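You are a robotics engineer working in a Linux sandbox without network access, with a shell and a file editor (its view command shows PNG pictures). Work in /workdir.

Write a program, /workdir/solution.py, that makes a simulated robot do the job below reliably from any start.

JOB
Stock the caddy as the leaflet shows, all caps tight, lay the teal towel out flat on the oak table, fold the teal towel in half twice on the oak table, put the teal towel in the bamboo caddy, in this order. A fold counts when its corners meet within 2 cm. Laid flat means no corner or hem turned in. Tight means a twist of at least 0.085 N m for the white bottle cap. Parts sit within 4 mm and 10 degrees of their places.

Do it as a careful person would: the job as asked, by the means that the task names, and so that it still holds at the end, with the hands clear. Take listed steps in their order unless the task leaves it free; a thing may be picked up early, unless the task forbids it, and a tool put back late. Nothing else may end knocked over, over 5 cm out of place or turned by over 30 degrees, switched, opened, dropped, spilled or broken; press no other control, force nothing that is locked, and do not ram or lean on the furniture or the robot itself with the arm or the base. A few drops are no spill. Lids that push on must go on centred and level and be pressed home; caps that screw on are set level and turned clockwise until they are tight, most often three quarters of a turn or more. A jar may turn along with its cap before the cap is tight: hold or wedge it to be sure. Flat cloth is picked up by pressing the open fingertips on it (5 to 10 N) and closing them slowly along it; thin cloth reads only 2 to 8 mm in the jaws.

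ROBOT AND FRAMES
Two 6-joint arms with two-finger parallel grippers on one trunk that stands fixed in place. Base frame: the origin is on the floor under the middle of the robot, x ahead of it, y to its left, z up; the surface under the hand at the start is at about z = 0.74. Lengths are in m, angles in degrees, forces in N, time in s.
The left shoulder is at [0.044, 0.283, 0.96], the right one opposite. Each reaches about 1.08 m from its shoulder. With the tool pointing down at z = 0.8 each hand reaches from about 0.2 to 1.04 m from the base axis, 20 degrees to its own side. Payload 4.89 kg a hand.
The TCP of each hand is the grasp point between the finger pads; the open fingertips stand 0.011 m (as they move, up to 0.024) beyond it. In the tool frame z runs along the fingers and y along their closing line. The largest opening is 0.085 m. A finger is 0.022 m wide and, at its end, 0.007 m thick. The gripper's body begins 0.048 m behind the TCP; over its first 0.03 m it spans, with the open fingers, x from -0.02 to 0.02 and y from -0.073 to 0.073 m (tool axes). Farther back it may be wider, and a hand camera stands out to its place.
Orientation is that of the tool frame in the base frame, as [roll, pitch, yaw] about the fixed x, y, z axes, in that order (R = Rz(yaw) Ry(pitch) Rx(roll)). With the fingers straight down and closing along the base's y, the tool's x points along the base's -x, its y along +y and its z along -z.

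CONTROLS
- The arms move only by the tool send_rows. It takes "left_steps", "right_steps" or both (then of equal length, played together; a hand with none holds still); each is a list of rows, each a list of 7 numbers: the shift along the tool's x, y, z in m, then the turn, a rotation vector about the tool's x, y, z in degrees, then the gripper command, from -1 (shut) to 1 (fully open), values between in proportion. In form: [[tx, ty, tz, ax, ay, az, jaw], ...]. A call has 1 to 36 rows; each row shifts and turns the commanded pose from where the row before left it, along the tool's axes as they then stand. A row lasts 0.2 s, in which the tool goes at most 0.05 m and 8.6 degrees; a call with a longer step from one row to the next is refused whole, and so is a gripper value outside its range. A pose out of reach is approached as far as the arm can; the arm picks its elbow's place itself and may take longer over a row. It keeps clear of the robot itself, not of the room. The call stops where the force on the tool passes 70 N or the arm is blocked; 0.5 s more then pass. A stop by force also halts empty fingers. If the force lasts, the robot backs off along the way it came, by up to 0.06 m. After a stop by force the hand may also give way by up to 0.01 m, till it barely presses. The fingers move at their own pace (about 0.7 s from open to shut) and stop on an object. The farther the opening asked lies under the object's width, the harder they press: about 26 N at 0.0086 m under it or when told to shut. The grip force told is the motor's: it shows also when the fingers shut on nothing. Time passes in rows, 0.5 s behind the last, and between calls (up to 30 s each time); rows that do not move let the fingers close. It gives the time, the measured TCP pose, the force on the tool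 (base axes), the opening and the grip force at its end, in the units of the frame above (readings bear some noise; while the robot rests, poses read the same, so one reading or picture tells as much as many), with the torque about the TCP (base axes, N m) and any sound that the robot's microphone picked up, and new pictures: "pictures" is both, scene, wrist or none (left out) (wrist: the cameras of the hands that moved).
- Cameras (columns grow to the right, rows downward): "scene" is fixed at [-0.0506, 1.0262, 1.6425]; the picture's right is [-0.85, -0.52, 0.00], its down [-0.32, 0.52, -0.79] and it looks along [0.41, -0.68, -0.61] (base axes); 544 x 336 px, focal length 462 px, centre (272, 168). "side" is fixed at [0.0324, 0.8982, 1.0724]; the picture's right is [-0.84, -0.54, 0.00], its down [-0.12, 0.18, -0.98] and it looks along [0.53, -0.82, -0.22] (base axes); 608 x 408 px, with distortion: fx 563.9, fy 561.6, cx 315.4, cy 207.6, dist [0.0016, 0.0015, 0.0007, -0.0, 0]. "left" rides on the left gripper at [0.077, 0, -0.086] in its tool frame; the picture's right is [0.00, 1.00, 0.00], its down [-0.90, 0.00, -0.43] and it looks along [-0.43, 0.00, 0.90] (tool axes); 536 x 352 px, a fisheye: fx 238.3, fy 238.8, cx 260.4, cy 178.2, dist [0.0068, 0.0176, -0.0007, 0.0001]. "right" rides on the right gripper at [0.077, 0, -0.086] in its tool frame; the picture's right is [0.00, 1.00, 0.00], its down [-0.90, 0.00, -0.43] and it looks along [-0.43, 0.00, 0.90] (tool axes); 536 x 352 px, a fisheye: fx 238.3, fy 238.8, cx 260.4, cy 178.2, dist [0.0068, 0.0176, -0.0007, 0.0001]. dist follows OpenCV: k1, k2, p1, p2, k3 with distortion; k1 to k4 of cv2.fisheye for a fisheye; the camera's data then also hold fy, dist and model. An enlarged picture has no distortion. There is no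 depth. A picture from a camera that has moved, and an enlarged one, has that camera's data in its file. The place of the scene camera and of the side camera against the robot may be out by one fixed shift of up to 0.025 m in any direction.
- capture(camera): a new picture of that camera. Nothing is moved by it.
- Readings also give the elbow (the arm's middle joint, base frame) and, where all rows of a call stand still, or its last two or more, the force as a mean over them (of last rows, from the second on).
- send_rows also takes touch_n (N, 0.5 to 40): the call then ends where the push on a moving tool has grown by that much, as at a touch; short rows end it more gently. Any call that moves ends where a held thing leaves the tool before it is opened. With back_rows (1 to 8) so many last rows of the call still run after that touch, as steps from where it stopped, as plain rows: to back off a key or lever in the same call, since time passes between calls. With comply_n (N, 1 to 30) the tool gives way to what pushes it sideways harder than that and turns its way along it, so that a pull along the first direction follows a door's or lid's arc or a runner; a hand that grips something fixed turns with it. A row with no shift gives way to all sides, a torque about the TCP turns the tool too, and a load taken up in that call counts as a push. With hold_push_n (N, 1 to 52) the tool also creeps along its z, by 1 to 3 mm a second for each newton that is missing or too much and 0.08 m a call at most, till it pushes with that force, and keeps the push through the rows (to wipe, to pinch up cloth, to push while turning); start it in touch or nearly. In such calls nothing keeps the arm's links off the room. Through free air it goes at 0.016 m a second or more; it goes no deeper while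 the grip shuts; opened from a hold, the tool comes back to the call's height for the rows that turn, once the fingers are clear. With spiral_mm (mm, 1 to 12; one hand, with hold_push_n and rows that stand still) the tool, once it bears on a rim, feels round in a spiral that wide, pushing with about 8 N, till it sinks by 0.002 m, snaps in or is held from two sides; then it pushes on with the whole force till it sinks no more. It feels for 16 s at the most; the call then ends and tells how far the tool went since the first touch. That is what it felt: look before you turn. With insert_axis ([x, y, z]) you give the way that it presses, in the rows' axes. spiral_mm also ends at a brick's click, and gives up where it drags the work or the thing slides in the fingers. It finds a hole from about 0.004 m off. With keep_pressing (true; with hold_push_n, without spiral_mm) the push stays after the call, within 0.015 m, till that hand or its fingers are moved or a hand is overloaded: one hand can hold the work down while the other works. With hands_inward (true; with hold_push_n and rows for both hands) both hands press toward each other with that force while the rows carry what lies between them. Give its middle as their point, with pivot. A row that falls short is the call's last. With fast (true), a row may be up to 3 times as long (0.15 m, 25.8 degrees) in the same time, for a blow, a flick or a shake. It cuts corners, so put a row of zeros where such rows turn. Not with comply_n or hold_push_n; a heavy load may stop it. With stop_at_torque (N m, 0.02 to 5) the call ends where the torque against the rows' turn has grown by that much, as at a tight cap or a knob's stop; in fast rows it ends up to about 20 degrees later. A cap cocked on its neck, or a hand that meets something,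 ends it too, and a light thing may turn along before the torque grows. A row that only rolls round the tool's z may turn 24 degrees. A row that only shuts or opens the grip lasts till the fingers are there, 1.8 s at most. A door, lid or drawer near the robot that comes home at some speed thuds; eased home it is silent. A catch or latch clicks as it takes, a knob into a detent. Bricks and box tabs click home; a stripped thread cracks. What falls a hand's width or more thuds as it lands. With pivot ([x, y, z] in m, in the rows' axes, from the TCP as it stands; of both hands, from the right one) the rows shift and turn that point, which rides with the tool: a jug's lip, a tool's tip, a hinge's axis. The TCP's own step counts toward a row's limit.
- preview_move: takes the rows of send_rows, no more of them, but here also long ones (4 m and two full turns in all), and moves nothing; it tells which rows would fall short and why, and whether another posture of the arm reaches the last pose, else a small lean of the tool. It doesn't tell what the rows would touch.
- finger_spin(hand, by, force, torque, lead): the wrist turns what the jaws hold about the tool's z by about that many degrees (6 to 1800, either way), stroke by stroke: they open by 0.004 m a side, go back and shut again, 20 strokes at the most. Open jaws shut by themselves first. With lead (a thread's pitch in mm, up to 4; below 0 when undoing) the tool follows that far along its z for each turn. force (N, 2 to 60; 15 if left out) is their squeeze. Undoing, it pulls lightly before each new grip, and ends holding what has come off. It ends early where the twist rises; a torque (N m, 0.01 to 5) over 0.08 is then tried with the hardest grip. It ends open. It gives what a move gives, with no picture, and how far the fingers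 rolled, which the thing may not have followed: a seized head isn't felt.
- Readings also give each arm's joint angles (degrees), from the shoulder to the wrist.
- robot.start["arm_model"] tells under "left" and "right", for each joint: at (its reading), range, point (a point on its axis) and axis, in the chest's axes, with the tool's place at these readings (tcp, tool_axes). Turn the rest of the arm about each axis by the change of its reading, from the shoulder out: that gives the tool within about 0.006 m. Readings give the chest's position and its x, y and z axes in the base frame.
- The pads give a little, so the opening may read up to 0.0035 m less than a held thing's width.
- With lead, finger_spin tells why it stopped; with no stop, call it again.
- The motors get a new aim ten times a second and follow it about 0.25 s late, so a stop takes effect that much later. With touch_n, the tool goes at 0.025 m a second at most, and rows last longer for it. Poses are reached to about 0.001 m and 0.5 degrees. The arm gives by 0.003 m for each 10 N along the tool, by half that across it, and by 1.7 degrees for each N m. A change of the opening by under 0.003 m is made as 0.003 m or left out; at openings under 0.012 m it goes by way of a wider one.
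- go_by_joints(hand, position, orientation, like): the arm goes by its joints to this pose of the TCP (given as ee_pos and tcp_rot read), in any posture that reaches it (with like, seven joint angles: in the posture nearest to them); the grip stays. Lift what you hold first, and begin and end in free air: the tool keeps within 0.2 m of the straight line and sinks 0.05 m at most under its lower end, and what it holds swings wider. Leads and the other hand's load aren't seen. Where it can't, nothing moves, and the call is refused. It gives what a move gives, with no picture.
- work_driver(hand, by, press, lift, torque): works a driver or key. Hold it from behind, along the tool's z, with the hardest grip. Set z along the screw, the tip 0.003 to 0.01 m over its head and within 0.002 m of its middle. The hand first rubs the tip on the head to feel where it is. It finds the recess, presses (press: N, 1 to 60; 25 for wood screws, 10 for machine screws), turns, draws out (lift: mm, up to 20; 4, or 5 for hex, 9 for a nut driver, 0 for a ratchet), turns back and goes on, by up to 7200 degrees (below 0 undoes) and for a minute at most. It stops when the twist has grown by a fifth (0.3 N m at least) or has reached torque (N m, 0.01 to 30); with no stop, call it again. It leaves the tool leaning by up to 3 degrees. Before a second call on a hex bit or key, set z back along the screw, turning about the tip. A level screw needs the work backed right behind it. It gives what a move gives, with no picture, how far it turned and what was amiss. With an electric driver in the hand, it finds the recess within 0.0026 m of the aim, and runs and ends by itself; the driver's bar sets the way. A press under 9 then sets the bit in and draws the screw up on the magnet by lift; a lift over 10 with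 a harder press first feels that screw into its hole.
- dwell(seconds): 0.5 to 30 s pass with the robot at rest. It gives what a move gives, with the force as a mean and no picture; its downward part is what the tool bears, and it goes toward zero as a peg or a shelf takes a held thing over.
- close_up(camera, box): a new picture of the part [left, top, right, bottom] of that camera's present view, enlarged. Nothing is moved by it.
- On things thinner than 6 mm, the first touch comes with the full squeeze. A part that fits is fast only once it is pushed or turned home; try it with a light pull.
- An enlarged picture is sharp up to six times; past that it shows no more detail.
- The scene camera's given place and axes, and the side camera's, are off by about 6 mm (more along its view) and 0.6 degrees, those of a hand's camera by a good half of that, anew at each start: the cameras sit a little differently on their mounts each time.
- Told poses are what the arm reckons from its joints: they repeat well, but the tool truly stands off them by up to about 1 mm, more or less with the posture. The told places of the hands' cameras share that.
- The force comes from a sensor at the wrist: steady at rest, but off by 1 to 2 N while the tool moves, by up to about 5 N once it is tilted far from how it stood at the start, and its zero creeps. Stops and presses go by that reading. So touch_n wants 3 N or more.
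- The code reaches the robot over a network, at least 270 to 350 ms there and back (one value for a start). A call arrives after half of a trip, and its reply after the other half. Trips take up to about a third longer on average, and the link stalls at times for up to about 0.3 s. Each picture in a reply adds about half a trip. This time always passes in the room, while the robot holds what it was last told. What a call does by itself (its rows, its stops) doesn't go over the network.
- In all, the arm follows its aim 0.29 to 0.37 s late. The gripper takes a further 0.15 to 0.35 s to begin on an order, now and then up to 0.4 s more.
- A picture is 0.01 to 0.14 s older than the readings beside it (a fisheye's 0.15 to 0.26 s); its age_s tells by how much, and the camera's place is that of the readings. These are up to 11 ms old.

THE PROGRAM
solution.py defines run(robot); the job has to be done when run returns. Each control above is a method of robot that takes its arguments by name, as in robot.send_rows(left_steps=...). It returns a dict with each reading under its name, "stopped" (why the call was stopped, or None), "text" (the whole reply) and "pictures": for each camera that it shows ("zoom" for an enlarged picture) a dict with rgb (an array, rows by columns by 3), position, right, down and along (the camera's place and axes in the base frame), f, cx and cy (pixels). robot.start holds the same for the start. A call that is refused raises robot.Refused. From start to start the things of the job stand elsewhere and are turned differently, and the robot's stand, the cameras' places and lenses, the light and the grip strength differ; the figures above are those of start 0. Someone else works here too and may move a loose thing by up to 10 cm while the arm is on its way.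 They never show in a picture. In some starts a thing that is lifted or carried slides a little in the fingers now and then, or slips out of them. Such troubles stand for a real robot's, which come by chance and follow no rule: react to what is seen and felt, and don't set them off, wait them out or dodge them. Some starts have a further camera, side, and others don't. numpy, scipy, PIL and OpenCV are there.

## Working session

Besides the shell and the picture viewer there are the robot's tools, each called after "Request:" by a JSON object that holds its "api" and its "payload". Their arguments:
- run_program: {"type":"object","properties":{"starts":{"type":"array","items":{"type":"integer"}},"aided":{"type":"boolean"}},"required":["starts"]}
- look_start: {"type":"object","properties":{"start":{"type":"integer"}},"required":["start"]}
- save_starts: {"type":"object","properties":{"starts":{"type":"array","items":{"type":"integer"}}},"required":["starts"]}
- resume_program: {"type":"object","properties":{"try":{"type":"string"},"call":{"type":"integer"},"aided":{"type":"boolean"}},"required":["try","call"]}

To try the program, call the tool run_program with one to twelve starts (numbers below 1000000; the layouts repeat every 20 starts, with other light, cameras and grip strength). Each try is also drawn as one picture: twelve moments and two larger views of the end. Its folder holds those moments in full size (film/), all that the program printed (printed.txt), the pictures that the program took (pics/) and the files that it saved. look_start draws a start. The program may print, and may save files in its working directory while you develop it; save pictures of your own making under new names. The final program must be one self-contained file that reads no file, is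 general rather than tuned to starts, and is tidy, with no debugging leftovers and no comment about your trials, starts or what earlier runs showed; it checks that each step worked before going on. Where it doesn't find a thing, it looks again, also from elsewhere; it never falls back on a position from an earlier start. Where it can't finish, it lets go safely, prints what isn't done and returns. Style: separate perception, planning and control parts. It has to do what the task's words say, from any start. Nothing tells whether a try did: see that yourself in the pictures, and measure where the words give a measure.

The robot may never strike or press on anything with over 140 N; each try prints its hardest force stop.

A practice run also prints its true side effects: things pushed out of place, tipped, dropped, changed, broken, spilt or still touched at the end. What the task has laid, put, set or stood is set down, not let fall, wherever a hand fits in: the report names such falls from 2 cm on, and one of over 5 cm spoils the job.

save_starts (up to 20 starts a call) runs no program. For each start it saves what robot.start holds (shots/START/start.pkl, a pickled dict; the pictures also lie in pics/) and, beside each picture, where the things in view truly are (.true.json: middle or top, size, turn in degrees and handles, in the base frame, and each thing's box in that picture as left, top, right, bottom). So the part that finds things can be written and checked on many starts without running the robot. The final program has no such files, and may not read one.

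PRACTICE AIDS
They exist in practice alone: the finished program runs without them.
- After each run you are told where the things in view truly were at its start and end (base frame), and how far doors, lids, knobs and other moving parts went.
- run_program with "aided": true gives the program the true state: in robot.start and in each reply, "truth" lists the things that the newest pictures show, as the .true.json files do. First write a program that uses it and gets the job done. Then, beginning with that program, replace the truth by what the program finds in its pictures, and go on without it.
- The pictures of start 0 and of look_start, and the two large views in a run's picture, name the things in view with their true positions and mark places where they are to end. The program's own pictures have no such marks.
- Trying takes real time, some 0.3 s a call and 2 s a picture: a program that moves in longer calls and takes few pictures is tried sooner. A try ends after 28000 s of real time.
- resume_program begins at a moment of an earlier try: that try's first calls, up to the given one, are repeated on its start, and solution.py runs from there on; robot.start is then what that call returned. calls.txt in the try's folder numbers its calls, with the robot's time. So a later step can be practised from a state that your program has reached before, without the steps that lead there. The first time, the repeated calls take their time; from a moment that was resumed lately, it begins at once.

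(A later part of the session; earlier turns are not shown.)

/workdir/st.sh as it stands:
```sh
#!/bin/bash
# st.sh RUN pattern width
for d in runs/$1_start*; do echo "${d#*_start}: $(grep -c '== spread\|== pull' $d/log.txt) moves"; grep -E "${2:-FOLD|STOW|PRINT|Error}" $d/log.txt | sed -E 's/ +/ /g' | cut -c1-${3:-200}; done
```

Request:
{"api": "run_program", "payload": {"starts": [20,21,24,25,27,29,30,32,33,34,37,39], "aided": true}}

```text
start 20: the program ran to its end; ended at 896 s after 385 calls; force stops 0; side effects: none; picture: runs/038_start20/film.png
truly, at the start (base frame, m): micellar water bottle middle [0.655, 0.315, 0.791], turned -21.0 degrees; cotton pad jar middle [0.704, 0.429, 0.773], turned -92.0 degrees; face brush middle [0.652, 0.24, 0.787], turned -131.0 degrees; white bottle cap middle [0.651, 0.1, 0.749], turned -39.0 degrees; bamboo jar lid middle [0.537, 0.36, 0.747], turned -105.0 degrees; brush cover middle [0.341, 0.321, 0.753], turned -180.0 degrees; teal towel middle [0.502, -0.344, 0.758], its own corners [[0.534, -0.282, 0.743], [0.533, -0.4, 0.743], [0.441, -0.49, 0.743], [0.466, -0.247, 0.743]], 40% lying open; oak table top [0.588, 0.03, 0.74], turned -90.0 degrees; bamboo caddy top [0.388, 0.175, 0.75], turned -90.0 degrees; leaflet middle [0.807, 0.152, 0.873], turned -89.0 degrees; dust cover middle [0.553, 0.545, 0.745], turned -90.0 degrees; bamboo caddy middle [0.428, 0.175, 0.756], turned -90.0 degrees; purple colour pan middle [0.473, 0.545, 0.745], turned -90.0 degrees; dust cover middle [0.553, 0.62, 0.745], turned -90.0 degrees; leaflet middle [0.727, 0.71, 0.873], turned -90.0 degrees
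truly, at the end (base frame, m): micellar water bottle middle [0.534, 0.24, 0.801], turned 172.0 degrees; cotton pad jar middle [0.532, 0.175, 0.783], turned -13.0 degrees; face brush middle [0.533, 0.106, 0.797], turned 177.0 degrees; white bottle cap middle [0.534, 0.24, 0.849], turned 37.0 degrees; bamboo jar lid middle [0.532, 0.175, 0.815], turned 165.0 degrees; brush cover middle [0.533, 0.106, 0.839], turned 98.0 degrees; teal towel middle [0.387, 0.176, 0.762], its own corners [[0.31, 0.243, 0.76], [0.329, 0.209, 0.753], [0.322, 0.235, 0.78], [0.31, 0.244, 0.769]], 27% lying open; oak table top [0.588, 0.03, 0.74], turned -90.0 degrees; bamboo caddy top [0.388, 0.175, 0.75], turned -90.0 degrees; hair claw middle [0.468, -0.63, 0.792], turned -20.0 degrees; purple colour pan middle [0.473, 0.545, 0.745], turned -90.0 degrees; orange colour pan middle [0.393, 0.545, 0.745], turned -90.0 degrees; cream pot middle [0.358, -0.64, 0.785], turned -90.0 degrees; dust cover middle [0.553, 0.545, 0.745], turned -90.0 degrees; dust cover middle [0.318, 0.545, 0.745], turned -90.0 degrees; pink colour pan middle [0.473, 0.62, 0.745], turned -90.0 degrees
setback: the folded towel in the tray is not neat
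done

start 21: the program ran to its end; ended at 1548 s after 639 calls; force stops 0; side effects: none; picture: runs/038_start21/film.png
truly, at the start (base frame, m): micellar water bottle middle [0.674, 0.394, 0.791], turned 44.0 degrees; cotton pad jar middle [0.508, 0.339, 0.773], turned -162.0 degrees; face brush middle [0.599, 0.128, 0.787], turned 10.0 degrees; white bottle cap middle [0.445, 0.274, 0.749], turned 81.0 degrees; bamboo jar lid middle [0.63, 0.015, 0.747], turned -172.0 degrees; brush cover middle [0.594, 0.261, 0.753], turned -71.0 degrees; teal towel middle [0.587, -0.405, 0.758], its own corners [[0.606, -0.329, 0.743], [0.616, -0.456, 0.743], [0.547, -0.552, 0.77], [0.553, -0.312, 0.743]], 37% lying open; oak table top [0.588, -0.02, 0.74], turned -90.0 degrees; bamboo caddy top [0.367, 0.104, 0.75], turned -86.0 degrees; bamboo caddy middle [0.407, 0.106, 0.756], turned -86.0 degrees; leaflet middle [0.812, 0.083, 0.873], turned -90.0 degrees; dust cover middle [0.553, 0.495, 0.745], turned -90.0 degrees; purple colour pan middle [0.473, 0.495, 0.745], turned -90.0 degrees
truly, at the end (base frame, m): micellar water bottle middle [0.509, 0.178, 0.801], turned -117.0 degrees; cotton pad jar middle [0.512, 0.114, 0.783], turned 112.0 degrees; face brush middle [0.518, 0.044, 0.797], turned 13.0 degrees; white bottle cap middle [0.509, 0.178, 0.849], turned -123.0 degrees; bamboo jar lid middle [0.512, 0.114, 0.815], turned 80.0 degrees; brush cover middle [0.518, 0.044, 0.839], turned -67.0 degrees; teal towel middle [0.365, 0.104, 0.769], its own corners [[0.303, 0.123, 0.753], [0.292, 0.149, 0.767], [0.287, 0.155, 0.756], [0.293, 0.164, 0.753]], 22% lying open; oak table top [0.588, -0.02, 0.74], turned -90.0 degrees; bamboo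 caddy top [0.367, 0.104, 0.75], turned -86.0 degrees; purple colour pan middle [0.473, 0.495, 0.745], turned -90.0 degrees; orange colour pan middle [0.393, 0.495, 0.745], turned -90.0 degrees; dust cover middle [0.553, 0.495, 0.745], turned -90.0 degrees; pink colour pan middle [0.473, 0.57, 0.745], turned -90.0 degrees; dust cover middle [0.318, 0.495, 0.745], turned -90.0 degrees; red colour pan middle [0.393, 0.57, 0.745], turned -90.0 degrees; hair claw middle [0.468, -0.68, 0.792], turned -20.0 degrees
setback: the folded towel in the tray is not neat
setback: the folded towel in the tray is not neat
setback: the towel is not in the fingers
setback: the folded towel in the tray is not neat
setback: the folded towel in the tray is not neat
not done: lay the towel flat, fold it twice and put it in the caddy (the folded towel in the tray is not neat)

start 24: the program ran to its end; ended at 674 s after 295 calls; force stops 0; side effects: none; picture: runs/038_start24/film.png
truly, at the start (base frame, m): micellar water bottle middle [0.486, 0.394, 0.791], turned 164.0 degrees; cotton pad jar middle [0.496, 0.274, 0.773], turned -118.0 degrees; face brush middle [0.57, 0.281, 0.787], turned 118.0 degrees; white bottle cap middle [0.371, 0.276, 0.749], turned 45.0 degrees; bamboo jar lid middle [0.586, 0.38, 0.747], turned -142.0 degrees; brush cover middle [0.674, 0.131, 0.753], turned -154.0 degrees; teal towel middle [0.573, -0.402, 0.759], its own corners [[0.589, -0.326, 0.743], [0.619, -0.45, 0.743], [0.557, -0.569, 0.745], [0.522, -0.328, 0.743]], 40% lying open; oak table top [0.638, -0.02, 0.74], turned -90.0 degrees; bamboo caddy top [0.5, 0.017, 0.75], turned -6.0 degrees; leaflet middle [0.844, 0.08, 0.873], turned -86.0 degrees; dust cover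 middle [0.603, 0.495, 0.745], turned -90.0 degrees; bamboo caddy middle [0.505, 0.057, 0.756], turned -6.0 degrees; purple colour pan middle [0.523, 0.495, 0.745], turned -90.0 degrees; dust cover middle [0.603, 0.57, 0.745], turned -90.0 degrees; orange colour pan middle [0.443, 0.495, 0.745], turned -90.0 degrees; pink colour pan middle [0.523, 0.57, 0.745], turned -90.0 degrees
truly, at the end (base frame, m): micellar water bottle middle [0.451, 0.168, 0.801], turned 121.0 degrees; cotton pad jar middle [0.515, 0.162, 0.783], turned -124.0 degrees; face brush middle [0.585, 0.155, 0.797], turned 112.0 degrees; white bottle cap middle [0.451, 0.168, 0.849], turned -173.0 degrees; bamboo jar lid middle [0.515, 0.162, 0.815], turned -148.0 degrees; brush cover middle [0.585, 0.155, 0.839], turned 171.0 degrees; teal towel middle [0.517, 0.014, 0.767], its own corners [[0.47, -0.029, 0.753], [0.452, -0.05, 0.776], [0.443, -0.052, 0.769], [0.454, -0.045, 0.753]], 24% lying open; oak table top [0.638, -0.02, 0.74], turned -90.0 degrees; bamboo caddy top [0.5, 0.017, 0.75], turned -6.0 degrees; orange colour pan middle [0.443, 0.495, 0.745], turned -90.0 degrees; purple colour pan middle [0.523, 0.495, 0.745], turned -90.0 degrees; dust cover middle [0.368, 0.495, 0.745], turned -90.0 degrees; red colour pan middle [0.443, 0.57, 0.745], turned -90.0 degrees; pink colour pan middle [0.523, 0.57, 0.745], turned -90.0 degrees; dust cover middle [0.603, 0.495, 0.745], turned -90.0 degrees; hair claw middle [0.518, -0.68, 0.792], turned -20.0 degrees
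done

start 25: the program ran to its end; ended at 1241 s after 529 calls; force stops 0; side effects: none; picture: runs/038_start25/film.png
truly, at the start (base frame, m): micellar water bottle middle [0.377, 0.391, 0.791], turned 171.0 degrees; cotton pad jar middle [0.51, 0.424, 0.773], turned -108.0 degrees; face brush middle [0.613, 0.33, 0.787], turned -102.0 degrees; white bottle cap middle [0.5, 0.315, 0.749], turned 42.0 degrees; bamboo jar lid middle [0.664, -0.048, 0.747], turned -80.0 degrees; brush cover middle [0.683, 0.15, 0.753], turned -74.0 degrees; teal towel middle [0.605, -0.447, 0.759], its own corners [[0.627, -0.362, 0.743], [0.642, -0.499, 0.743], [0.638, -0.561, 0.76], [0.57, -0.37, 0.743]], 32% lying open; oak table top [0.638, -0.02, 0.74], turned -90.0 degrees; bamboo caddy top [0.438, 0.125, 0.75], turned -90.0 degrees; bamboo caddy middle [0.478, 0.125, 0.756], turned -90.0 degrees; dust cover middle [0.603, 0.495, 0.745], turned -90.0 degrees; leaflet middle [0.866, 0.135, 0.873], turned -88.0 degrees; purple colour pan middle [0.523, 0.495, 0.745], turned -90.0 degrees; orange colour pan middle [0.443, 0.495, 0.745], turned -90.0 degrees; dust cover middle [0.603, 0.57, 0.745], turned -90.0 degrees; pink colour pan middle [0.523, 0.57, 0.745], turned -90.0 degrees
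truly, at the end (base frame, m): micellar water bottle middle [0.585, 0.19, 0.801], turned -12.0 degrees; cotton pad jar middle [0.583, 0.124, 0.783], turned -48.0 degrees; face brush middle [0.583, 0.056, 0.797], turned -102.0 degrees; white bottle cap middle [0.585, 0.19, 0.849], turned 120.0 degrees; bamboo jar lid middle [0.583, 0.124, 0.815], turned 9.0 degrees; brush cover middle [0.583, 0.056, 0.839], turned -88.0 degrees; teal towel middle [0.433, 0.125, 0.764], its own corners [[0.36, 0.194, 0.758], [0.36, 0.198, 0.764], [0.366, 0.179, 0.77], [0.367, 0.191, 0.753]], 25% lying open; oak table top [0.638, -0.02, 0.74], turned -90.0 degrees; bamboo caddy top [0.438, 0.125, 0.75], turned -90.0 degrees; orange colour pan middle [0.443, 0.495, 0.745], turned -90.0 degrees; purple colour pan middle [0.523, 0.495, 0.745], turned -90.0 degrees; dust cover middle [0.368, 0.495, 0.745], turned -90.0 degrees; red colour pan middle [0.443, 0.57, 0.745], turned -90.0 degrees; pink colour pan middle [0.523, 0.57, 0.745], turned -90.0 degrees; dust cover middle [0.603, 0.495, 0.745], turned -90.0 degrees; dust cover middle [0.368, 0.57, 0.745], turned -90.0 degrees
setback: the caddy is not in view
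setback: the caddy is not in view
setback: the folded towel in the tray is not neat
setback: the folded towel in the tray is not neat
done

start 27: the program ran to its end; ended at 597 s after 279 calls; force stops 0; side effects: none; picture: runs/038_start27/film.png
truly, at the start (base frame, m): micellar water bottle middle [0.408, 0.305, 0.791], turned -96.0 degrees; cotton pad jar middle [0.523, 0.337, 0.773], turned 180.0 degrees; face brush middle [0.493, -0.061, 0.787], turned -169.0 degrees; white bottle cap middle [0.627, 0.257, 0.749], turned 180.0 degrees; bamboo jar lid middle [0.311, 0.314, 0.747], turned -150.0 degrees; brush cover middle [0.482, 0.412, 0.753], turned 77.0 degrees; teal towel middle [0.58, -0.429, 0.758], its own corners [[0.595, -0.346, 0.743], [0.63, -0.472, 0.742], [0.569, -0.591, 0.758], [0.541, -0.359, 0.743]], 39% lying open; oak table top [0.588, -0.02, 0.74], turned -90.0 degrees; bamboo caddy top [0.388, 0.125, 0.75], turned -90.0 degrees; leaflet middle [0.78, 0.205, 0.873], turned -95.0 degrees; bamboo caddy middle [0.428, 0.125, 0.756], turned -90.0 degrees; dust cover middle [0.553, 0.495, 0.745], turned -90.0 degrees; purple colour pan middle [0.473, 0.495, 0.745], turned -90.0 degrees
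truly, at the end (base frame, m): micellar water bottle middle [0.535, 0.19, 0.801], turned 164.0 degrees; cotton pad jar middle [0.533, 0.124, 0.783], turned -90.0 degrees; face brush middle [0.533, 0.055, 0.797], turned -170.0 degrees; white bottle cap middle [0.535, 0.19, 0.849], turned 9.0 degrees; bamboo jar lid middle [0.533, 0.124, 0.815], turned 151.0 degrees; brush cover middle [0.533, 0.055, 0.839], turned 76.0 degrees; teal towel middle [0.384, 0.122, 0.767], its own corners [[0.327, 0.152, 0.753], [0.311, 0.175, 0.767], [0.312, 0.187, 0.757], [0.32, 0.193, 0.753]], 24% lying open; oak table top [0.588, -0.02, 0.74], turned -90.0 degrees; bamboo caddy top [0.388, 0.125, 0.75], turned -90.0 degrees; purple colour pan middle [0.473, 0.495, 0.745], turned -90.0 degrees; orange colour pan middle [0.393, 0.495, 0.745], turned -90.0 degrees; dust cover middle [0.553, 0.495, 0.745], turned -90.0 degrees; pink colour pan middle [0.473, 0.57, 0.745], turned -90.0 degrees; dust cover middle [0.318, 0.495, 0.745], turned -90.0 degrees; red colour pan middle [0.393, 0.57, 0.745], turned -90.0 degrees; hair claw middle [0.468, -0.68, 0.792], turned -20.0 degrees
done

start 29: the program ran to its end; ended at 522 s after 242 calls; force stops 0; side effects: none; picture: runs/038_start29/film.png
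truly, at the start (base frame, m): micellar water bottle middle [0.326, 0.535, 0.791], turned 147.0 degrees; cotton pad jar middle [0.565, 0.067, 0.773], turned 163.0 degrees; face brush middle [0.491, 0.446, 0.787], turned 22.0 degrees; white bottle cap middle [0.411, 0.519, 0.749], turned 2.0 degrees; bamboo jar lid middle [0.531, 0.554, 0.747], turned 61.0 degrees; brush cover middle [0.615, 0.331, 0.753], turned -70.0 degrees; teal towel middle [0.531, -0.326, 0.76], its own corners [[0.543, -0.241, 0.743], [0.578, -0.367, 0.742], [0.569, -0.405, 0.782], [0.444, -0.23, 0.743]], 34% lying open; oak table top [0.588, 0.13, 0.74], turned -90.0 degrees; bamboo caddy top [0.388, 0.275, 0.75], turned -90.0 degrees; bamboo caddy middle [0.428, 0.275, 0.756], turned -90.0 degrees; leaflet middle [0.82, 0.349, 0.873], turned -90.0 degrees; dust cover middle [0.553, 0.645, 0.745], turned -90.0 degrees; purple colour pan middle [0.473, 0.645, 0.745], turned -90.0 degrees; orange colour pan middle [0.393, 0.645, 0.745], turned -90.0 degrees
truly, at the end (base frame, m): micellar water bottle middle [0.535, 0.341, 0.801], turned 32.0 degrees; cotton pad jar middle [0.532, 0.275, 0.783], turned -107.0 degrees; face brush middle [0.534, 0.205, 0.797], turned 21.0 degrees; white bottle cap middle [0.535, 0.341, 0.849], turned 165.0 degrees; bamboo jar lid middle [0.532, 0.275, 0.815], turned -37.0 degrees; brush cover middle [0.534, 0.205, 0.839], turned -108.0 degrees; teal towel middle [0.385, 0.276, 0.764], its own corners [[0.321, 0.34, 0.753], [0.321, 0.338, 0.771], [0.31, 0.347, 0.765], [0.312, 0.35, 0.759]], 26% lying open; oak table top [0.588, 0.13, 0.74], turned -90.0 degrees; bamboo caddy top [0.388, 0.275, 0.75], turned -90.0 degrees; hair claw middle [0.468, -0.53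, 0.792], turned -20.0 degrees; cream pot middle [0.358, -0.54, 0.785], turned -90.0 degrees; folded blue shorts middle [0.419, -0.595, 0.764], turned -89.0 degrees; folded purple shorts middle [0.411, -0.598, 0.748], turned -91.0 degrees; bamboo caddy middle [0.428, 0.275, 0.756], turned -90.0 degrees; yellow dish middle [0.623, -0.52, 0.751], turned -90.0 degrees; purple colour pan middle [0.473, 0.645, 0.745], turned -90.0 degrees
done

start 30: the program ran to its end; ended at 540 s after 275 calls; force stops 0; side effects: none; picture: runs/038_start30/film.png
truly, at the start (base frame, m): micellar water bottle middle [0.477, 0.394, 0.791], turned -102.0 degrees; cotton pad jar middle [0.715, -0.067, 0.773], turned -40.0 degrees; face brush middle [0.787, 0.24, 0.787], turned 161.0 degrees; white bottle cap middle [0.631, 0.264, 0.749], turned 10.0 degrees; bamboo jar lid middle [0.547, 0.319, 0.747], turned -6.0 degrees; brush cover middle [0.766, 0.176, 0.753], turned -117.0 degrees; teal towel middle [0.674, -0.472, 0.761], its own corners [[0.691, -0.409, 0.743], [0.708, -0.527, 0.743], [0.641, -0.582, 0.796], [0.631, -0.37, 0.743]], 35% lying open; oak table top [0.738, -0.02, 0.74], turned -90.0 degrees; bamboo caddy top [0.538, 0.125, 0.75], turned -90.0 degrees; bamboo caddy middle [0.578, 0.125, 0.756], turned -90.0 degrees; dust cover middle [0.703, 0.495, 0.745], turned -90.0 degrees; purple colour pan middle [0.623, 0.495, 0.745], turned -90.0 degrees; orange colour pan middle [0.543, 0.495, 0.745], turned -90.0 degrees; leaflet middle [0.953, 0.094, 0.873], turned -93.0 degrees; dust cover middle [0.703, 0.57, 0.745], turned -90.0 degrees; pink colour pan middle [0.623, 0.57, 0.745], turned -90.0 degrees
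truly, at the end (base frame, m): micellar water bottle middle [0.685, 0.19, 0.801], turned -135.0 degrees; cotton pad jar middle [0.683, 0.125, 0.783], turned -131.0 degrees; face brush middle [0.684, 0.055, 0.797], turned 161.0 degrees; white bottle cap middle [0.685, 0.19, 0.849], turned 156.0 degrees; bamboo jar lid middle [0.683, 0.125, 0.815], turned -98.0 degrees; brush cover middle [0.684, 0.055, 0.839], turned -154.0 degrees; teal towel middle [0.674, -0.472, 0.761], its own corners [[0.691, -0.409, 0.743], [0.708, -0.527, 0.743], [0.641, -0.582, 0.796], [0.631, -0.37, 0.743]], 35% lying open; oak table top [0.738, -0.02, 0.74], turned -90.0 degrees; bamboo caddy top [0.538, 0.125, 0.75], turned -90.0 degrees; dust cover middle [0.468, 0.495, 0.745], turned -90.0 degrees; orange colour pan middle [0.543, 0.495, 0.745], turned -90.0 degrees; dust cover middle [0.468, 0.57, 0.745], turned -90.0 degrees; red colour pan middle [0.543, 0.57, 0.745], turned -90.0 degrees; purple colour pan middle [0.623, 0.495, 0.745], turned -90.0 degrees; cream pot middle [0.508, -0.69, 0.785], turned -90.0 degrees; pink colour pan middle [0.623, 0.57, 0.745], turned -90.0 degrees
setback: the cap did not get tight
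setback: the cap did not get tight
setback: the cap did not get tight
not done: stock the caddy; lay the towel flat, fold it twice and put it in the caddy (the cap did not get tight)

start 32: the program ran to its end; ended at 854 s after 369 calls; force stops 0; side effects: none; picture: runs/038_start32/film.png
truly, at the start (base frame, m): micellar water bottle middle [0.43, 0.517, 0.791], turned 133.0 degrees; cotton pad jar middle [0.286, 0.494, 0.773], turned 103.0 degrees; face brush middle [0.352, 0.486, 0.787], turned -170.0 degrees; white bottle cap middle [0.605, 0.467, 0.749], turned -53.0 degrees; bamboo jar lid middle [0.601, 0.276, 0.747], turned 114.0 degrees; brush cover middle [0.508, 0.451, 0.753], turned -149.0 degrees; teal towel middle [0.49, -0.3, 0.758], its own corners [[0.51, -0.215, 0.743], [0.539, -0.342, 0.742], [0.477, -0.433, 0.785], [0.399, -0.198, 0.743]], 40% lying open; oak table top [0.538, 0.13, 0.74], turned -90.0 degrees; bamboo caddy top [0.338, 0.275, 0.75], turned -90.0 degrees; bamboo caddy middle [0.378, 0.275, 0.756], turned -90.0 degrees; leaflet middle [0.767, 0.248, 0.873], turned -87.0 degrees; dust cover middle [0.503, 0.645, 0.745], turned -90.0 degrees; purple colour pan middle [0.423, 0.645, 0.745], turned -90.0 degrees; orange colour pan middle [0.343, 0.645, 0.745], turned -90.0 degrees; dust cover middle [0.503, 0.72, 0.745], turned -90.0 degrees; pink colour pan middle [0.423, 0.72, 0.745], turned -90.0 degrees
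truly, at the end (base frame, m): micellar water bottle middle [0.485, 0.343, 0.801], turned -151.0 degrees; cotton pad jar middle [0.483, 0.276, 0.783], turned -5.0 degrees; face brush middle [0.484, 0.206, 0.797], turned -170.0 degrees; white bottle cap middle [0.485, 0.343, 0.849], turned 123.0 degrees; bamboo jar lid middle [0.483, 0.276, 0.815], turned -12.0 degrees; brush cover middle [0.484, 0.206, 0.839], turned -145.0 degrees; teal towel middle [0.338, 0.275, 0.763], its own corners [[0.269, 0.348, 0.758], [0.277, 0.343, 0.753], [0.269, 0.336, 0.775], [0.264, 0.35, 0.763]], 26% lying open; oak table top [0.538, 0.13, 0.74], turned -90.0 degrees; bamboo caddy top [0.338, 0.275, 0.75], turned -90.0 degrees; hair claw middle [0.418, -0.53, 0.792], turned -20.0 degrees; cream pot middle [0.308, -0.54, 0.785], turned -90.0 degrees; folded blue shorts middle [0.369, -0.595, 0.764], turned -89.0 degrees; yellow dish middle [0.573, -0.52, 0.751], turned -90.0 degrees; bamboo caddy middle [0.378, 0.275, 0.756], turned -90.0 degrees; folded purple shorts middle [0.362, -0.598, 0.748], turned -91.0 degrees; purple colour pan middle [0.423, 0.645, 0.745], turned -90.0 degrees
setback: the folded towel in the tray is not neat
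done

start 33: the program ran to its end; ended at 999 s after 422 calls; force stops 0; side effects: none; picture: runs/038_start33/film.png
truly, at the start (base frame, m): micellar water bottle middle [0.375, 0.412, 0.791], turned -90.0 degrees; cotton pad jar middle [0.524, 0.446, 0.773], turned -149.0 degrees; face brush middle [0.66, 0.207, 0.787], turned -68.0 degrees; white bottle cap middle [0.715, 0.348, 0.749], turned -73.0 degrees; bamboo jar lid middle [0.685, 0.417, 0.747], turned 91.0 degrees; brush cover middle [0.727, 0.283, 0.753], turned 7.0 degrees; teal towel middle [0.599, -0.371, 0.759], its own corners [[0.597, -0.296, 0.743], [0.652, -0.407, 0.742], [0.651, -0.484, 0.782], [0.472, -0.309, 0.744]], 37% lying open; oak table top [0.638, 0.08, 0.74], turned -90.0 degrees; bamboo caddy top [0.438, 0.225, 0.75], turned -90.0 degrees; bamboo caddy middle [0.478, 0.225, 0.756], turned -90.0 degrees; leaflet middle [0.86, 0.273, 0.873], turned -91.0 degrees; purple colour pan middle [0.523, 0.595, 0.745], turned -90.0 degrees; orange colour pan middle [0.443, 0.595, 0.745], turned -90.0 degrees; dust cover middle [0.603, 0.595, 0.745], turned -90.0 degrees
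truly, at the end (base frame, m): micellar water bottle middle [0.585, 0.29, 0.801], turned 149.0 degrees; cotton pad jar middle [0.584, 0.225, 0.783], turned -59.0 degrees; face brush middle [0.584, 0.155, 0.797], turned -67.0 degrees; white bottle cap middle [0.585, 0.29, 0.849], turned 81.0 degrees; bamboo jar lid middle [0.584, 0.225, 0.815], turned 16.0 degrees; brush cover middle [0.584, 0.155, 0.839], turned -1.0 degrees; teal towel middle [0.435, 0.226, 0.766], its own corners [[0.371, 0.302, 0.759], [0.363, 0.301, 0.765], [0.373, 0.289, 0.77], [0.38, 0.295, 0.753]], 26% lying open; oak table top [0.638, 0.08, 0.74], turned -90.0 degrees; bamboo caddy top [0.438, 0.225, 0.75], turned -90.0 degrees; hair claw middle [0.518, -0.58, 0.792], turned -20.0 degrees; cream pot middle [0.408, -0.59, 0.785], turned -90.0 degrees; folded blue shorts middle [0.469, -0.645, 0.764], turned -89.0 degrees; orange colour pan middle [0.443, 0.595, 0.745], turned -90.0 degrees; folded purple shorts middle [0.461, -0.648, 0.748], turned -91.0 degrees; purple colour pan middle [0.523, 0.595, 0.745], turned -90.0 degrees; bamboo caddy middle [0.478, 0.225, 0.756], turned -90.0 degrees
setback: the folded towel in the tray is not neat
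done

start 34: the program ran to its end; ended at 841 s after 367 calls; force stops 0; side effects: none; picture: runs/038_start34/film.png
truly, at the start (base frame, m): micellar water bottle middle [0.379, 0.349, 0.791], turned 95.0 degrees; cotton pad jar middle [0.282, 0.269, 0.773], turned 152.0 degrees; face brush middle [0.611, 0.207, 0.787], turned -147.0 degrees; white bottle cap middle [0.292, 0.395, 0.749], turned 94.0 degrees; bamboo jar lid middle [0.508, 0.289, 0.747], turned 109.0 degrees; brush cover middle [0.609, 0.079, 0.753], turned -39.0 degrees; teal towel middle [0.465, -0.381, 0.759], its own corners [[0.485, -0.31, 0.743], [0.504, -0.431, 0.743], [0.42, -0.526, 0.744], [0.418, -0.266, 0.743]], 38% lying open; oak table top [0.538, -0.02, 0.74], turned -90.0 degrees; bamboo caddy top [0.431, 0.007, 0.75], turned 16.0 degrees; leaflet middle [0.767, 0.12, 0.873], turned -90.0 degrees; bamboo caddy middle [0.42, 0.046, 0.756], turned 16.0 degrees; yellow dish middle [0.573, -0.67, 0.751], turned -90.0 degrees; pink shorts middle [0.752, -0.709, 0.776], its own corners (two of the hem, then the upper outer ends) [[0.706, -0.699, 0.744], [0.715, -0.829, 0.744], [0.82, -0.828, 0.748], [0.845, -0.679, 0.745]], the middle of its top edge [0.772, -0.785, 0.744], 18% lying open; dust cover middle [0.503, 0.495, 0.745], turned -90.0 degrees; laundry basket middle [0.758, -0.73, 0.782], turned -90.0 degrees
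truly, at the end (base frame, m): micellar water bottle middle [0.329, 0.127, 0.801], turned 97.0 degrees; cotton pad jar middle [0.391, 0.147, 0.783], turned 168.0 degrees; face brush middle [0.458, 0.166, 0.797], turned -131.0 degrees; white bottle cap middle [0.329, 0.127, 0.849], turned -49.0 degrees; bamboo jar lid middle [0.391, 0.147, 0.815], turned 125.0 degrees; brush cover middle [0.458, 0.166, 0.839], turned -23.0 degrees; teal towel middle [0.428, 0.003, 0.764], its own corners [[0.376, -0.087, 0.772], [0.367, -0.077, 0.755], [0.394, -0.058, 0.752], [0.39, -0.079, 0.773]], 26% lying open; oak table top [0.538, -0.02, 0.74], turned -90.0 degrees; bamboo caddy top [0.431, 0.007, 0.75], turned 16.0 degrees; purple colour pan middle [0.423, 0.495, 0.745], turned -90.0 degrees; dust cover middle [0.503, 0.495, 0.745], turned -90.0 degrees; orange colour pan middle [0.343, 0.495, 0.745], turned -90.0 degrees; pink colour pan middle [0.423, 0.57, 0.745], turned -90.0 degrees; dust cover middle [0.503, 0.57, 0.745], turned -90.0 degrees; hair claw middle [0.418, -0.68, 0.792], turned -20.0 degrees; dust cover middle [0.268, 0.495, 0.745], turned -90.0 degrees
setback: the folded towel in the tray is not neat
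done

start 37: the program ran to its end; ended at 872 s after 391 calls; force stops 0; side effects: none; picture: runs/038_start37/film.png
truly, at the start (base frame, m): micellar water bottle middle [0.257, 0.282, 0.791], turned 112.0 degrees; cotton pad jar middle [0.365, 0.334, 0.773], turned 167.0 degrees; face brush middle [0.621, 0.024, 0.787], turned -167.0 degrees; white bottle cap middle [0.614, 0.223, 0.749], turned 100.0 degrees; bamboo jar lid middle [0.606, 0.364, 0.747], turned 9.0 degrees; brush cover middle [0.612, 0.087, 0.753], turned -84.0 degrees; teal towel middle [0.463, -0.459, 0.759], its own corners [[0.498, -0.397, 0.743], [0.487, -0.521, 0.742], [0.44, -0.585, 0.776], [0.422, -0.372, 0.743]], 38% lying open; oak table top [0.538, -0.02, 0.74], turned -90.0 degrees; bamboo caddy top [0.433, 0.007, 0.75], turned 8.0 degrees; leaflet middle [0.767, 0.12, 0.873], turned -90.0 degrees; bamboo caddy middle [0.427, 0.047, 0.756], turned 8.0 degrees; dust cover middle [0.503, 0.495, 0.745], turned -90.0 degrees; purple colour pan middle [0.423, 0.495, 0.745], turned -90.0 degrees
truly, at the end (base frame, m): micellar water bottle middle [0.348, 0.14, 0.801], turned 160.0 degrees; cotton pad jar middle [0.413, 0.15, 0.783], turned 177.0 degrees; face brush middle [0.48, 0.162, 0.797], turned -159.0 degrees; white bottle cap middle [0.348, 0.14, 0.849], turned -69.0 degrees; bamboo jar lid middle [0.413, 0.15, 0.815], turned 18.0 degrees; brush cover middle [0.48, 0.162, 0.839], turned -75.0 degrees; teal towel middle [0.436, 0.003, 0.767], its own corners [[0.379, -0.078, 0.763], [0.377, -0.074, 0.756], [0.395, -0.06, 0.753], [0.392, -0.075, 0.771]], 23% lying open; oak table top [0.538, -0.02, 0.74], turned -90.0 degrees; bamboo caddy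 top [0.433, 0.007, 0.75], turned 8.0 degrees; purple colour pan middle [0.423, 0.495, 0.745], turned -90.0 degrees; dust cover middle [0.503, 0.495, 0.745], turned -90.0 degrees; pink colour pan middle [0.423, 0.57, 0.745], turned -90.0 degrees; dust cover middle [0.503, 0.57, 0.745], turned -90.0 degrees; hair claw middle [0.418, -0.68, 0.792], turned -20.0 degrees; red colour pan middle [0.343, 0.57, 0.745], turned -90.0 degrees; cream pot middle [0.308, -0.69, 0.785], turned -90.0 degrees
setback: the folded towel in the tray is not neat
done

start 39: the program ran to its end; ended at 551 s after 269 calls; force stops 0; side effects: none; picture: runs/038_start39/film.png
truly, at the start (base frame, m): micellar water bottle middle [0.303, 0.336, 0.791], turned 69.0 degrees; cotton pad jar middle [0.597, 0.365, 0.773], turned 28.0 degrees; face brush middle [0.663, 0.206, 0.787], turned -130.0 degrees; white bottle cap middle [0.346, 0.413, 0.749], turned -25.0 degrees; bamboo jar lid middle [0.473, 0.365, 0.747], turned 118.0 degrees; brush cover middle [0.657, 0.269, 0.753], turned -37.0 degrees; teal towel middle [0.551, -0.383, 0.76], its own corners [[0.572, -0.296, 0.743], [0.595, -0.427, 0.742], [0.55, -0.436, 0.779], [0.476, -0.276, 0.743]], 35% lying open; oak table top [0.588, 0.08, 0.74], turned -90.0 degrees; bamboo caddy top [0.501, 0.099, 0.75], turned 10.0 degrees; leaflet middle [0.817, 0.22, 0.873], turned -90.0 degrees; dust cover middle [0.553, 0.595, 0.745], turned -90.0 degrees; bamboo caddy middle [0.494, 0.138, 0.756], turned 10.0 degrees; purple colour pan middle [0.473, 0.595, 0.745], turned -90.0 degrees; orange colour pan middle [0.393, 0.595, 0.745], turned -90.0 degrees; dust cover middle [0.553, 0.67, 0.745], turned -90.0 degrees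; pink colour pan middle [0.473, 0.67, 0.745], turned -90.0 degrees
truly, at the end (base frame, m): micellar water bottle middle [0.413, 0.229, 0.801], turned 21.0 degrees; cotton pad jar middle [0.477, 0.24, 0.783], turned 16.0 degrees; face brush middle [0.545, 0.252, 0.797], turned -121.0 degrees; white bottle cap middle [0.413, 0.229, 0.849], turned 80.0 degrees; bamboo jar lid middle [0.477, 0.24, 0.815], turned 128.0 degrees; brush cover middle [0.545, 0.252, 0.839], turned 4.0 degrees; teal towel middle [0.501, 0.094, 0.765], its own corners [[0.451, 0.024, 0.753], [0.455, 0.018, 0.771], [0.445, 0.008, 0.763], [0.443, 0.011, 0.758]], 25% lying open; oak table top [0.588, 0.08, 0.74], turned -90.0 degrees; bamboo caddy top [0.501, 0.098, 0.75], turned 10.0 degrees; hair claw middle [0.468, -0.58, 0.792], turned -20.0 degrees; cream pot middle [0.358, -0.59, 0.785], turned -90.0 degrees; folded blue shorts middle [0.419, -0.645, 0.764], turned -89.0 degrees; folded purple shorts middle [0.411, -0.648, 0.748], turned -91.0 degrees; purple colour pan middle [0.473, 0.595, 0.745], turned -90.0 degrees; orange colour pan middle [0.393, 0.595, 0.745], turned -90.0 degrees; dust cover middle [0.553, 0.595, 0.745], turned -90.0 degrees
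done
```

```bash
cd /workdir && ./st.sh 038 'FOLD|STOW|PRINT|LAYERS|CLEAR|CAPREL' 130
```

```text
20: 6 moves
 CAPREL 172.0 -135.0 [0.84, 0.858]
 FOLD1 L [-17,7,1] R [-18,10,7] box [151,303,150,300] f1.00 r0.012 ok
 LAYERS 2 True [(0.0073, 28.7)] ()
 FOLD2 spread 19/23 [[-17,6,1],[-19,-1,6],[-5,-5,17]] box [147,147,158,143] f0.99 r0.014 ok
 LAYERS 4 True [(0.0185, 27.9)] ()
 STOW spread 48/49 [[-24,10,0],[-23,43,4],[-9,38,21]] box [160,115,157,131] f0.99 r0.012 NO mid [0,10]
PRINT setback: the folded towel in the tray is not neat
 FOLD1 L [-7,7,6] R [-15,10,10] box [148,303,151,296] f1.00 r0.012 ok
 LAYERS 2 True [(0.0073, 28.0)] ()
 FOLD2 spread 14/21 [[-7,7,4],[-6,8,10],[6,1,20]] box [149,153,147,142] f0.99 r0.014 ok
 LAYERS 4 True [(0.0176, 28.2)] ()
 STOW spread 40/43 [[-17,35,7],[-17,36,16],[-6,26,27]] box [148,152,144,143] f0.99 r0.010 ok mid [-3,-3]
PRINT done
 CLEAR 0.005 (362, 'right', array([ 0.489, -0. , 0.829]))
21: 13 moves
 CAPREL -117.0 -6.0 [0.84, 0.858]
 FOLD1 L [-15,5,2] R [-11,5,-1] box [151,301,149,299] f1.00 r0.009 ok
 LAYERS 2 True [(0.0076, 35.6)] ()
 FOLD2 spread 22/28 [[-15,4,2],[-17,1,18],[-6,-16,19]] box [148,152,148,145] f0.99 r0.013 ok
 LAYERS 4 True [(0.0168, 42.5)] ()
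 STOW spread 77/77 [[-14,50,0],[-11,76,3],[-6,58,18]] box [155,127,149,115] f1.00 r0.016 NO mid [-3,-2]
PRINT setback: the folded towel in the tray is not neat
 FOLD1 L [-11,0,6] R [-5,2,10] box [150,298,149,295] f1.00 r0.009 ok
 LAYERS 2 True [(0.0084, 32.6)] ()
 FOLD2 spread 27/34 [[-11,0,6],[-14,-8,13],[-14,-23,21]] box [149,149,143,144] f0.99 r0.010 ok
 LAYERS 4 True [(0.0168, 42.8)] ()
 STOW spread 36/36 [[-5,36,0],[-13,30,7],[-17,16,20]] box [152,141,145,125] f0.99 r0.010 NO mid [-2,-11]
PRINT setback: the folded towel in the tray is not neat
PRINT setback: the towel is not in the fingers
 FOLD1 L [-10,4,5] R [-12,7,12] box [147,302,152,297] f1.00 r0.009 ok
 LAYERS 2 True [(0.0071, 24.6)] ()
 FOLD2 spread 12/19 [[-10,4,4],[-12,2,10],[-3,-5,18]] box [146,148,146,141] f0.99 r0.010 ok
 LAYERS 4 True [(0.0183, 37.0)] ()
 STOW spread 59/59 [[-11,58,0],[-15,55,4],[-4,49,17]] box [150,119,146,130] f0.99 r0.015 NO mid [-4,1]
PRINT setback: the folded towel in the tray is not neat
 FOLD1 L [-8,5,6] R [-10,5,4] box [149,300,151,297] f1.00 r0.009 ok
 LAYERS 2 True [(0.0092, 41.4)] ()
 FOLD2 spread 14/24 [[-8,4,6],[-11,0,11],[-4,-9,22]] box [146,147,146,145] f0.99 r0.009 ok
 LAYERS 4 True [(0.0168, 42.0)] ()
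 STOW spread 42/42 [[-5,42,0],[-12,34,3],[-8,27,14]] box [153,122,142,130] f1.00 r0.012 NO mid [-2,-1]
PRINT setback: the folded towel in the tray is not neat
PRINT not done: lay the towel flat, fold it twice and put it in the caddy (the folded towel in the tray is not neat)
 CLEAR 0.011 (614, 'right', array([ 0.487, -0.078, 0.83 ]))
24: 6 moves
 CAPREL 121.0 66.0 [0.84, 0.858]
 FOLD1 L [-16,5,2] R [-11,6,3] box [149,301,148,296] f1.00 r0.009 ok
 LAYERS 2 True [(0.0079, 26.7)] ()
 FOLD2 spread 20/23 [[-16,6,2],[-20,-2,9],[-13,-10,16]] box [150,146,146,143] f0.99 r0.010 ok
 LAYERS 4 True [(0.0176, 35.8)] ()
 STOW spread 35/39 [[-17,15,0],[-24,26,16],[-22,17,23]] box [145,131,146,135] f0.99 r0.009 ok mid [-5,-17]
PRINT done
 CLEAR 0.036 (160, 'left', array([0.448, 0.168, 0.918]))
25: 8 moves
PRINT setback: the caddy is not in view
PRINT setback: the caddy is not in view
 CAPREL -12.0 132.0 [0.84, 0.858]
 FOLD1 L [-10,2,6] R [-7,4,5] box [148,301,149,298] f1.00 r0.009 ok
 LAYERS 2 True [(0.0103, 26.7)] ()
 FOLD2 spread 11/21 [[-9,3,7],[-7,2,13],[-5,-7,19]] box [143,147,145,145] f1.00 r0.014 ok
 LAYERS 4 True [(0.0184, 27.2)] ()
 STOW spread 75/75 [[1,75,0],[-8,66,6],[-8,58,23]] box [156,124,148,124] f0.99 r0.011 NO mid [-2,15]
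PRINT setback: the folded towel in the tray is not neat
 FOLD1 L [-8,8,4] R [-13,4,0] box [149,303,151,294] f1.00 r0.009 ok
 LAYERS 2 True [(0.0113, 29.5)] ()
 FOLD2 spread 14/20 [[-8,8,4],[-12,4,13],[-1,-4,19]] box [147,146,144,144] f0.99 r0.012 ok
 LAYERS 4 True [(0.0196, 28.5)] ()
 STOW spread 74/74 [[-8,74,0],[-14,64,5],[-8,54,12]] box [151,134,148,121] f0.99 r0.010 NO mid [-1,11]
PRINT setback: the folded towel in the tray is not neat
 FOLD1 L [-6,4,6] R [-8,7,14] box [149,301,149,297] f1.00 r0.009 ok
 LAYERS 2 True [(0.008, 26.9)] ()
 FOLD2 spread 17/24 [[-6,2,5],[-8,2,11],[-1,-14,20]] box [146,154,144,139] f1.00 r0.011 ok
 LAYERS 4 True [(0.0205, 28.3)] ()
 STOW spread 20/21 [[-7,3,5],[-7,7,11],[-1,-12,17]] box [150,145,140,138] f1.00 r0.011 ok mid [-5,-4]
PRINT done
 CLEAR 0.013 (334, 'left', array([ 0.556, -0.071, 0.752]))
27: 3 moves
 CAPREL 164.0 -155.0 [0.84, 0.858]
 FOLD1 L [-7,3,4] R [-6,6,6] box [150,302,149,298] f1.00 r0.010 ok
 LAYERS 2 True [(0.0116, 19.5)] ()
 FOLD2 spread 15/23 [[-8,3,5],[-8,1,11],[-9,-12,17]] box [145,149,144,145] f0.99 r0.015 ok
 LAYERS 4 True [(0.0228, 16.6)] ()
 STOW spread 42/42 [[-7,41,0],[-15,35,4],[-16,23,14]] box [152,136,142,131] f1.00 r0.011 ok mid [-3,-4]
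PRINT done
 CLEAR 0.020 (256, 'right', array([ 0.493, -0.073, 0.831]))
29: 2 moves
 CAPREL 32.0 133.0 [0.84, 0.858]
 FOLD1 L [-9,8,8] R [-13,5,1] box [149,302,149,295] f1.00 r0.015 ok
 LAYERS 2 True [(0.0075, 29.0)] ()
 FOLD2 spread 13/18 [[-9,8,7],[-9,6,12],[1,-1,18]] box [145,150,148,144] f0.99 r0.016 ok
 LAYERS 4 True [(0.0164, 37.6)] ()
 STOW spread 15/19 [[-9,10,6],[-11,7,12],[0,-2,18]] box [146,152,147,140] f0.99 r0.012 ok mid [-4,-1]
PRINT done
 CLEAR 0.024 (217, 'right', array([0.492, 0.001, 0.785]))
30: 0 moves
PRINT setback: the cap did not get tight
PRINT setback: the cap did not get tight
PRINT setback: the cap did not get tight
PRINT not done: stock the caddy; lay the towel flat, fold it twice and put it in the caddy (the cap did not get tight)
 CLEAR 1.000 None
32: 4 moves
 CAPREL -151.0 -86.0 [0.84, 0.858]
 FOLD1 L [-8,3,8] R [-7,4,4] box [147,301,149,298] f1.00 r0.015 ok
 LAYERS 2 True [(0.0079, 38.2)] ()
 FOLD2 spread 14/20 [[-8,3,6],[-14,0,11],[-8,-8,17]] box [148,145,144,144] f0.99 r0.015 ok
 LAYERS 4 True [(0.0176, 38.9)] ()
 STOW spread 47/47 [[-4,47,-3],[-17,37,3],[-13,33,13]] box [151,120,148,131] f0.99 r0.017 NO mid [-1,3]
PRINT setback: the folded towel in the tray is not neat
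 FOLD1 L [-8,5,5] R [-7,8,11] box [149,300,149,294] f1.00 r0.014 ok
 LAYERS 2 True [(0.0072, 38.3)] ()
 FOLD2 spread 14/20 [[-9,5,5],[-14,-1,8],[-8,-5,18]] box [150,148,143,144] f1.00 r0.015 ok
 LAYERS 4 True [(0.018, 38.9)] ()
 STOW spread 15/24 [[-8,5,5],[-13,7,10],[-8,-7,22]] box [147,147,142,145] f1.00 r0.012 ok mid [-1,-2]
PRINT done
 CLEAR 0.037 (184, 'left', array([0.483, 0.342, 0.919]))
33: 8 moves
 CAPREL 148.0 -67.0 [0.84, 0.858]
 FOLD1 L [-11,4,8] R [-11,5,3] box [149,302,149,297] f1.00 r0.009 ok
 LAYERS 2 True [(0.008, 26.9)] ()
 FOLD2 spread 16/22 [[-11,5,7],[-16,-1,12],[-9,-8,18]] box [147,145,146,144] f0.99 r0.010 ok
 LAYERS 4 True [(0.0182, 36.8)] ()
 STOW spread 45/45 [[-18,41,0],[-23,28,6],[-18,26,17]] box [135,114,172,121] f0.93 r0.016 NO mid [-3,2]
PRINT setback: the folded towel in the tray is not neat
 FOLD1 L [-4,8,7] R [-14,10,-1] box [147,304,151,297] f0.99 r0.009 ok
 LAYERS 2 True [(0.008, 25.8)] ()
 FOLD2 spread 13/18 [[-4,8,6],[-12,3,13],[0,-3,18]] box [153,150,145,143] f0.99 r0.010 ok
 LAYERS 4 True [(0.0176, 36.1)] ()
 STOW spread 18/22 [[-9,7,6],[-17,5,12],[-7,-6,17]] box [152,147,141,136] f1.00 r0.016 ok mid [-3,0]
PRINT done
 CLEAR 0.024 (397, 'right', array([ 0.519, -0.02 , 0.785]))
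34: 4 moves
 CAPREL 97.0 -146.0 [0.84, 0.858]
 FOLD1 L [-8,3,4] R [-6,4,7] box [149,301,150,297] f1.00 r0.017 ok
 LAYERS 2 True [(0.0082, 26.6)] ()
 FOLD2 spread 16/24 [[-8,3,5],[-11,-3,11],[-10,-12,18]] box [148,147,145,145] f1.00 r0.017 ok
 LAYERS 4 True [(0.0177, 38.7)] ()
 STOW spread 64/64 [[0,64,0],[-13,52,4],[-11,40,16]] box [154,136,147,114] f0.98 r0.020 NO mid [-8,8]
PRINT setback: the folded towel in the tray is not neat
 FOLD1 L [-13,1,1] R [-9,4,3] box [151,299,149,297] f1.00 r0.017 ok
 LAYERS 2 True [(0.0095, 41.1)] ()
 FOLD2 spread 24/30 [[-14,1,1],[-18,-4,17],[-15,-19,17]] box [150,150,145,144] f0.99 r0.017 ok
 LAYERS 4 True [(0.0173, 42.2)] ()
 STOW spread 34/40 [[-12,31,3],[-24,24,20],[-20,9,21]] box [147,152,142,135] f1.00 r0.017 ok mid [-3,5]
PRINT done
 CLEAR 0.024 (264, 'left', array([ 0.429, -0.001, 0.752]))
37: 6 moves
 CAPREL 160.0 131.0 [0.84, 0.858]
 FOLD1 L [-5,-1,17] R [-9,4,5] box [149,300,150,298] f1.00 r0.010 ok
 LAYERS 2 True [(0.0125, 29.0)] ()
 FOLD2 spread 14/24 [[-8,1,10],[-8,-1,16],[-4,-13,20]] box [145,148,147,143] f0.99 r0.011 ok
 LAYERS 4 True [(0.0183, 32.3)] ()
 STOW spread 47/47 [[8,46,1],[-9,38,5],[-7,25,16]] box [149,141,147,118] f0.99 r0.012 NO mid [-2,-8]
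PRINT setback: the folded towel in the tray is not neat
 FOLD1 L [-7,1,15] R [-7,3,5] box [150,298,150,297] f1.00 r0.010 ok
 LAYERS 2 True [(0.0097, 32.0)] ()
 FOLD2 spread 14/24 [[-7,2,10],[-7,1,15],[-6,-12,20]] box [145,148,144,145] f0.99 r0.018 ok
 LAYERS 4 True [(0.0183, 31.3)] ()
 STOW spread 24/26 [[-11,20,3],[-16,18,10],[-14,5,18]] box [144,138,144,131] f0.99 r0.014 ok mid [-5,-1]
PRINT done
 CLEAR 0.018 (275, 'left', array([0.448, 0.009, 0.752]))
39: 2 moves
 CAPREL 21.0 59.0 [0.84, 0.858]
 FOLD1 L [-12,9,4] R [-12,4,3] box [150,301,149,296] f1.00 r0.010 ok
 LAYERS 2 True [(0.0105, 29.9)] ()
 FOLD2 spread 17/21 [[-12,9,5],[-11,7,12],[-4,-6,18]] box [144,151,148,144] f0.99 r0.016 ok
 LAYERS 4 True [(0.0172, 33.3)] ()
 STOW spread 17/20 [[-11,10,5],[-15,9,10],[-7,-3,18]] box [144,143,146,138] f0.99 r0.017 ok mid [-6,1]
PRINT done
 CLEAR 0.036 (188, 'left', array([0.41 , 0.228, 0.918]))
```

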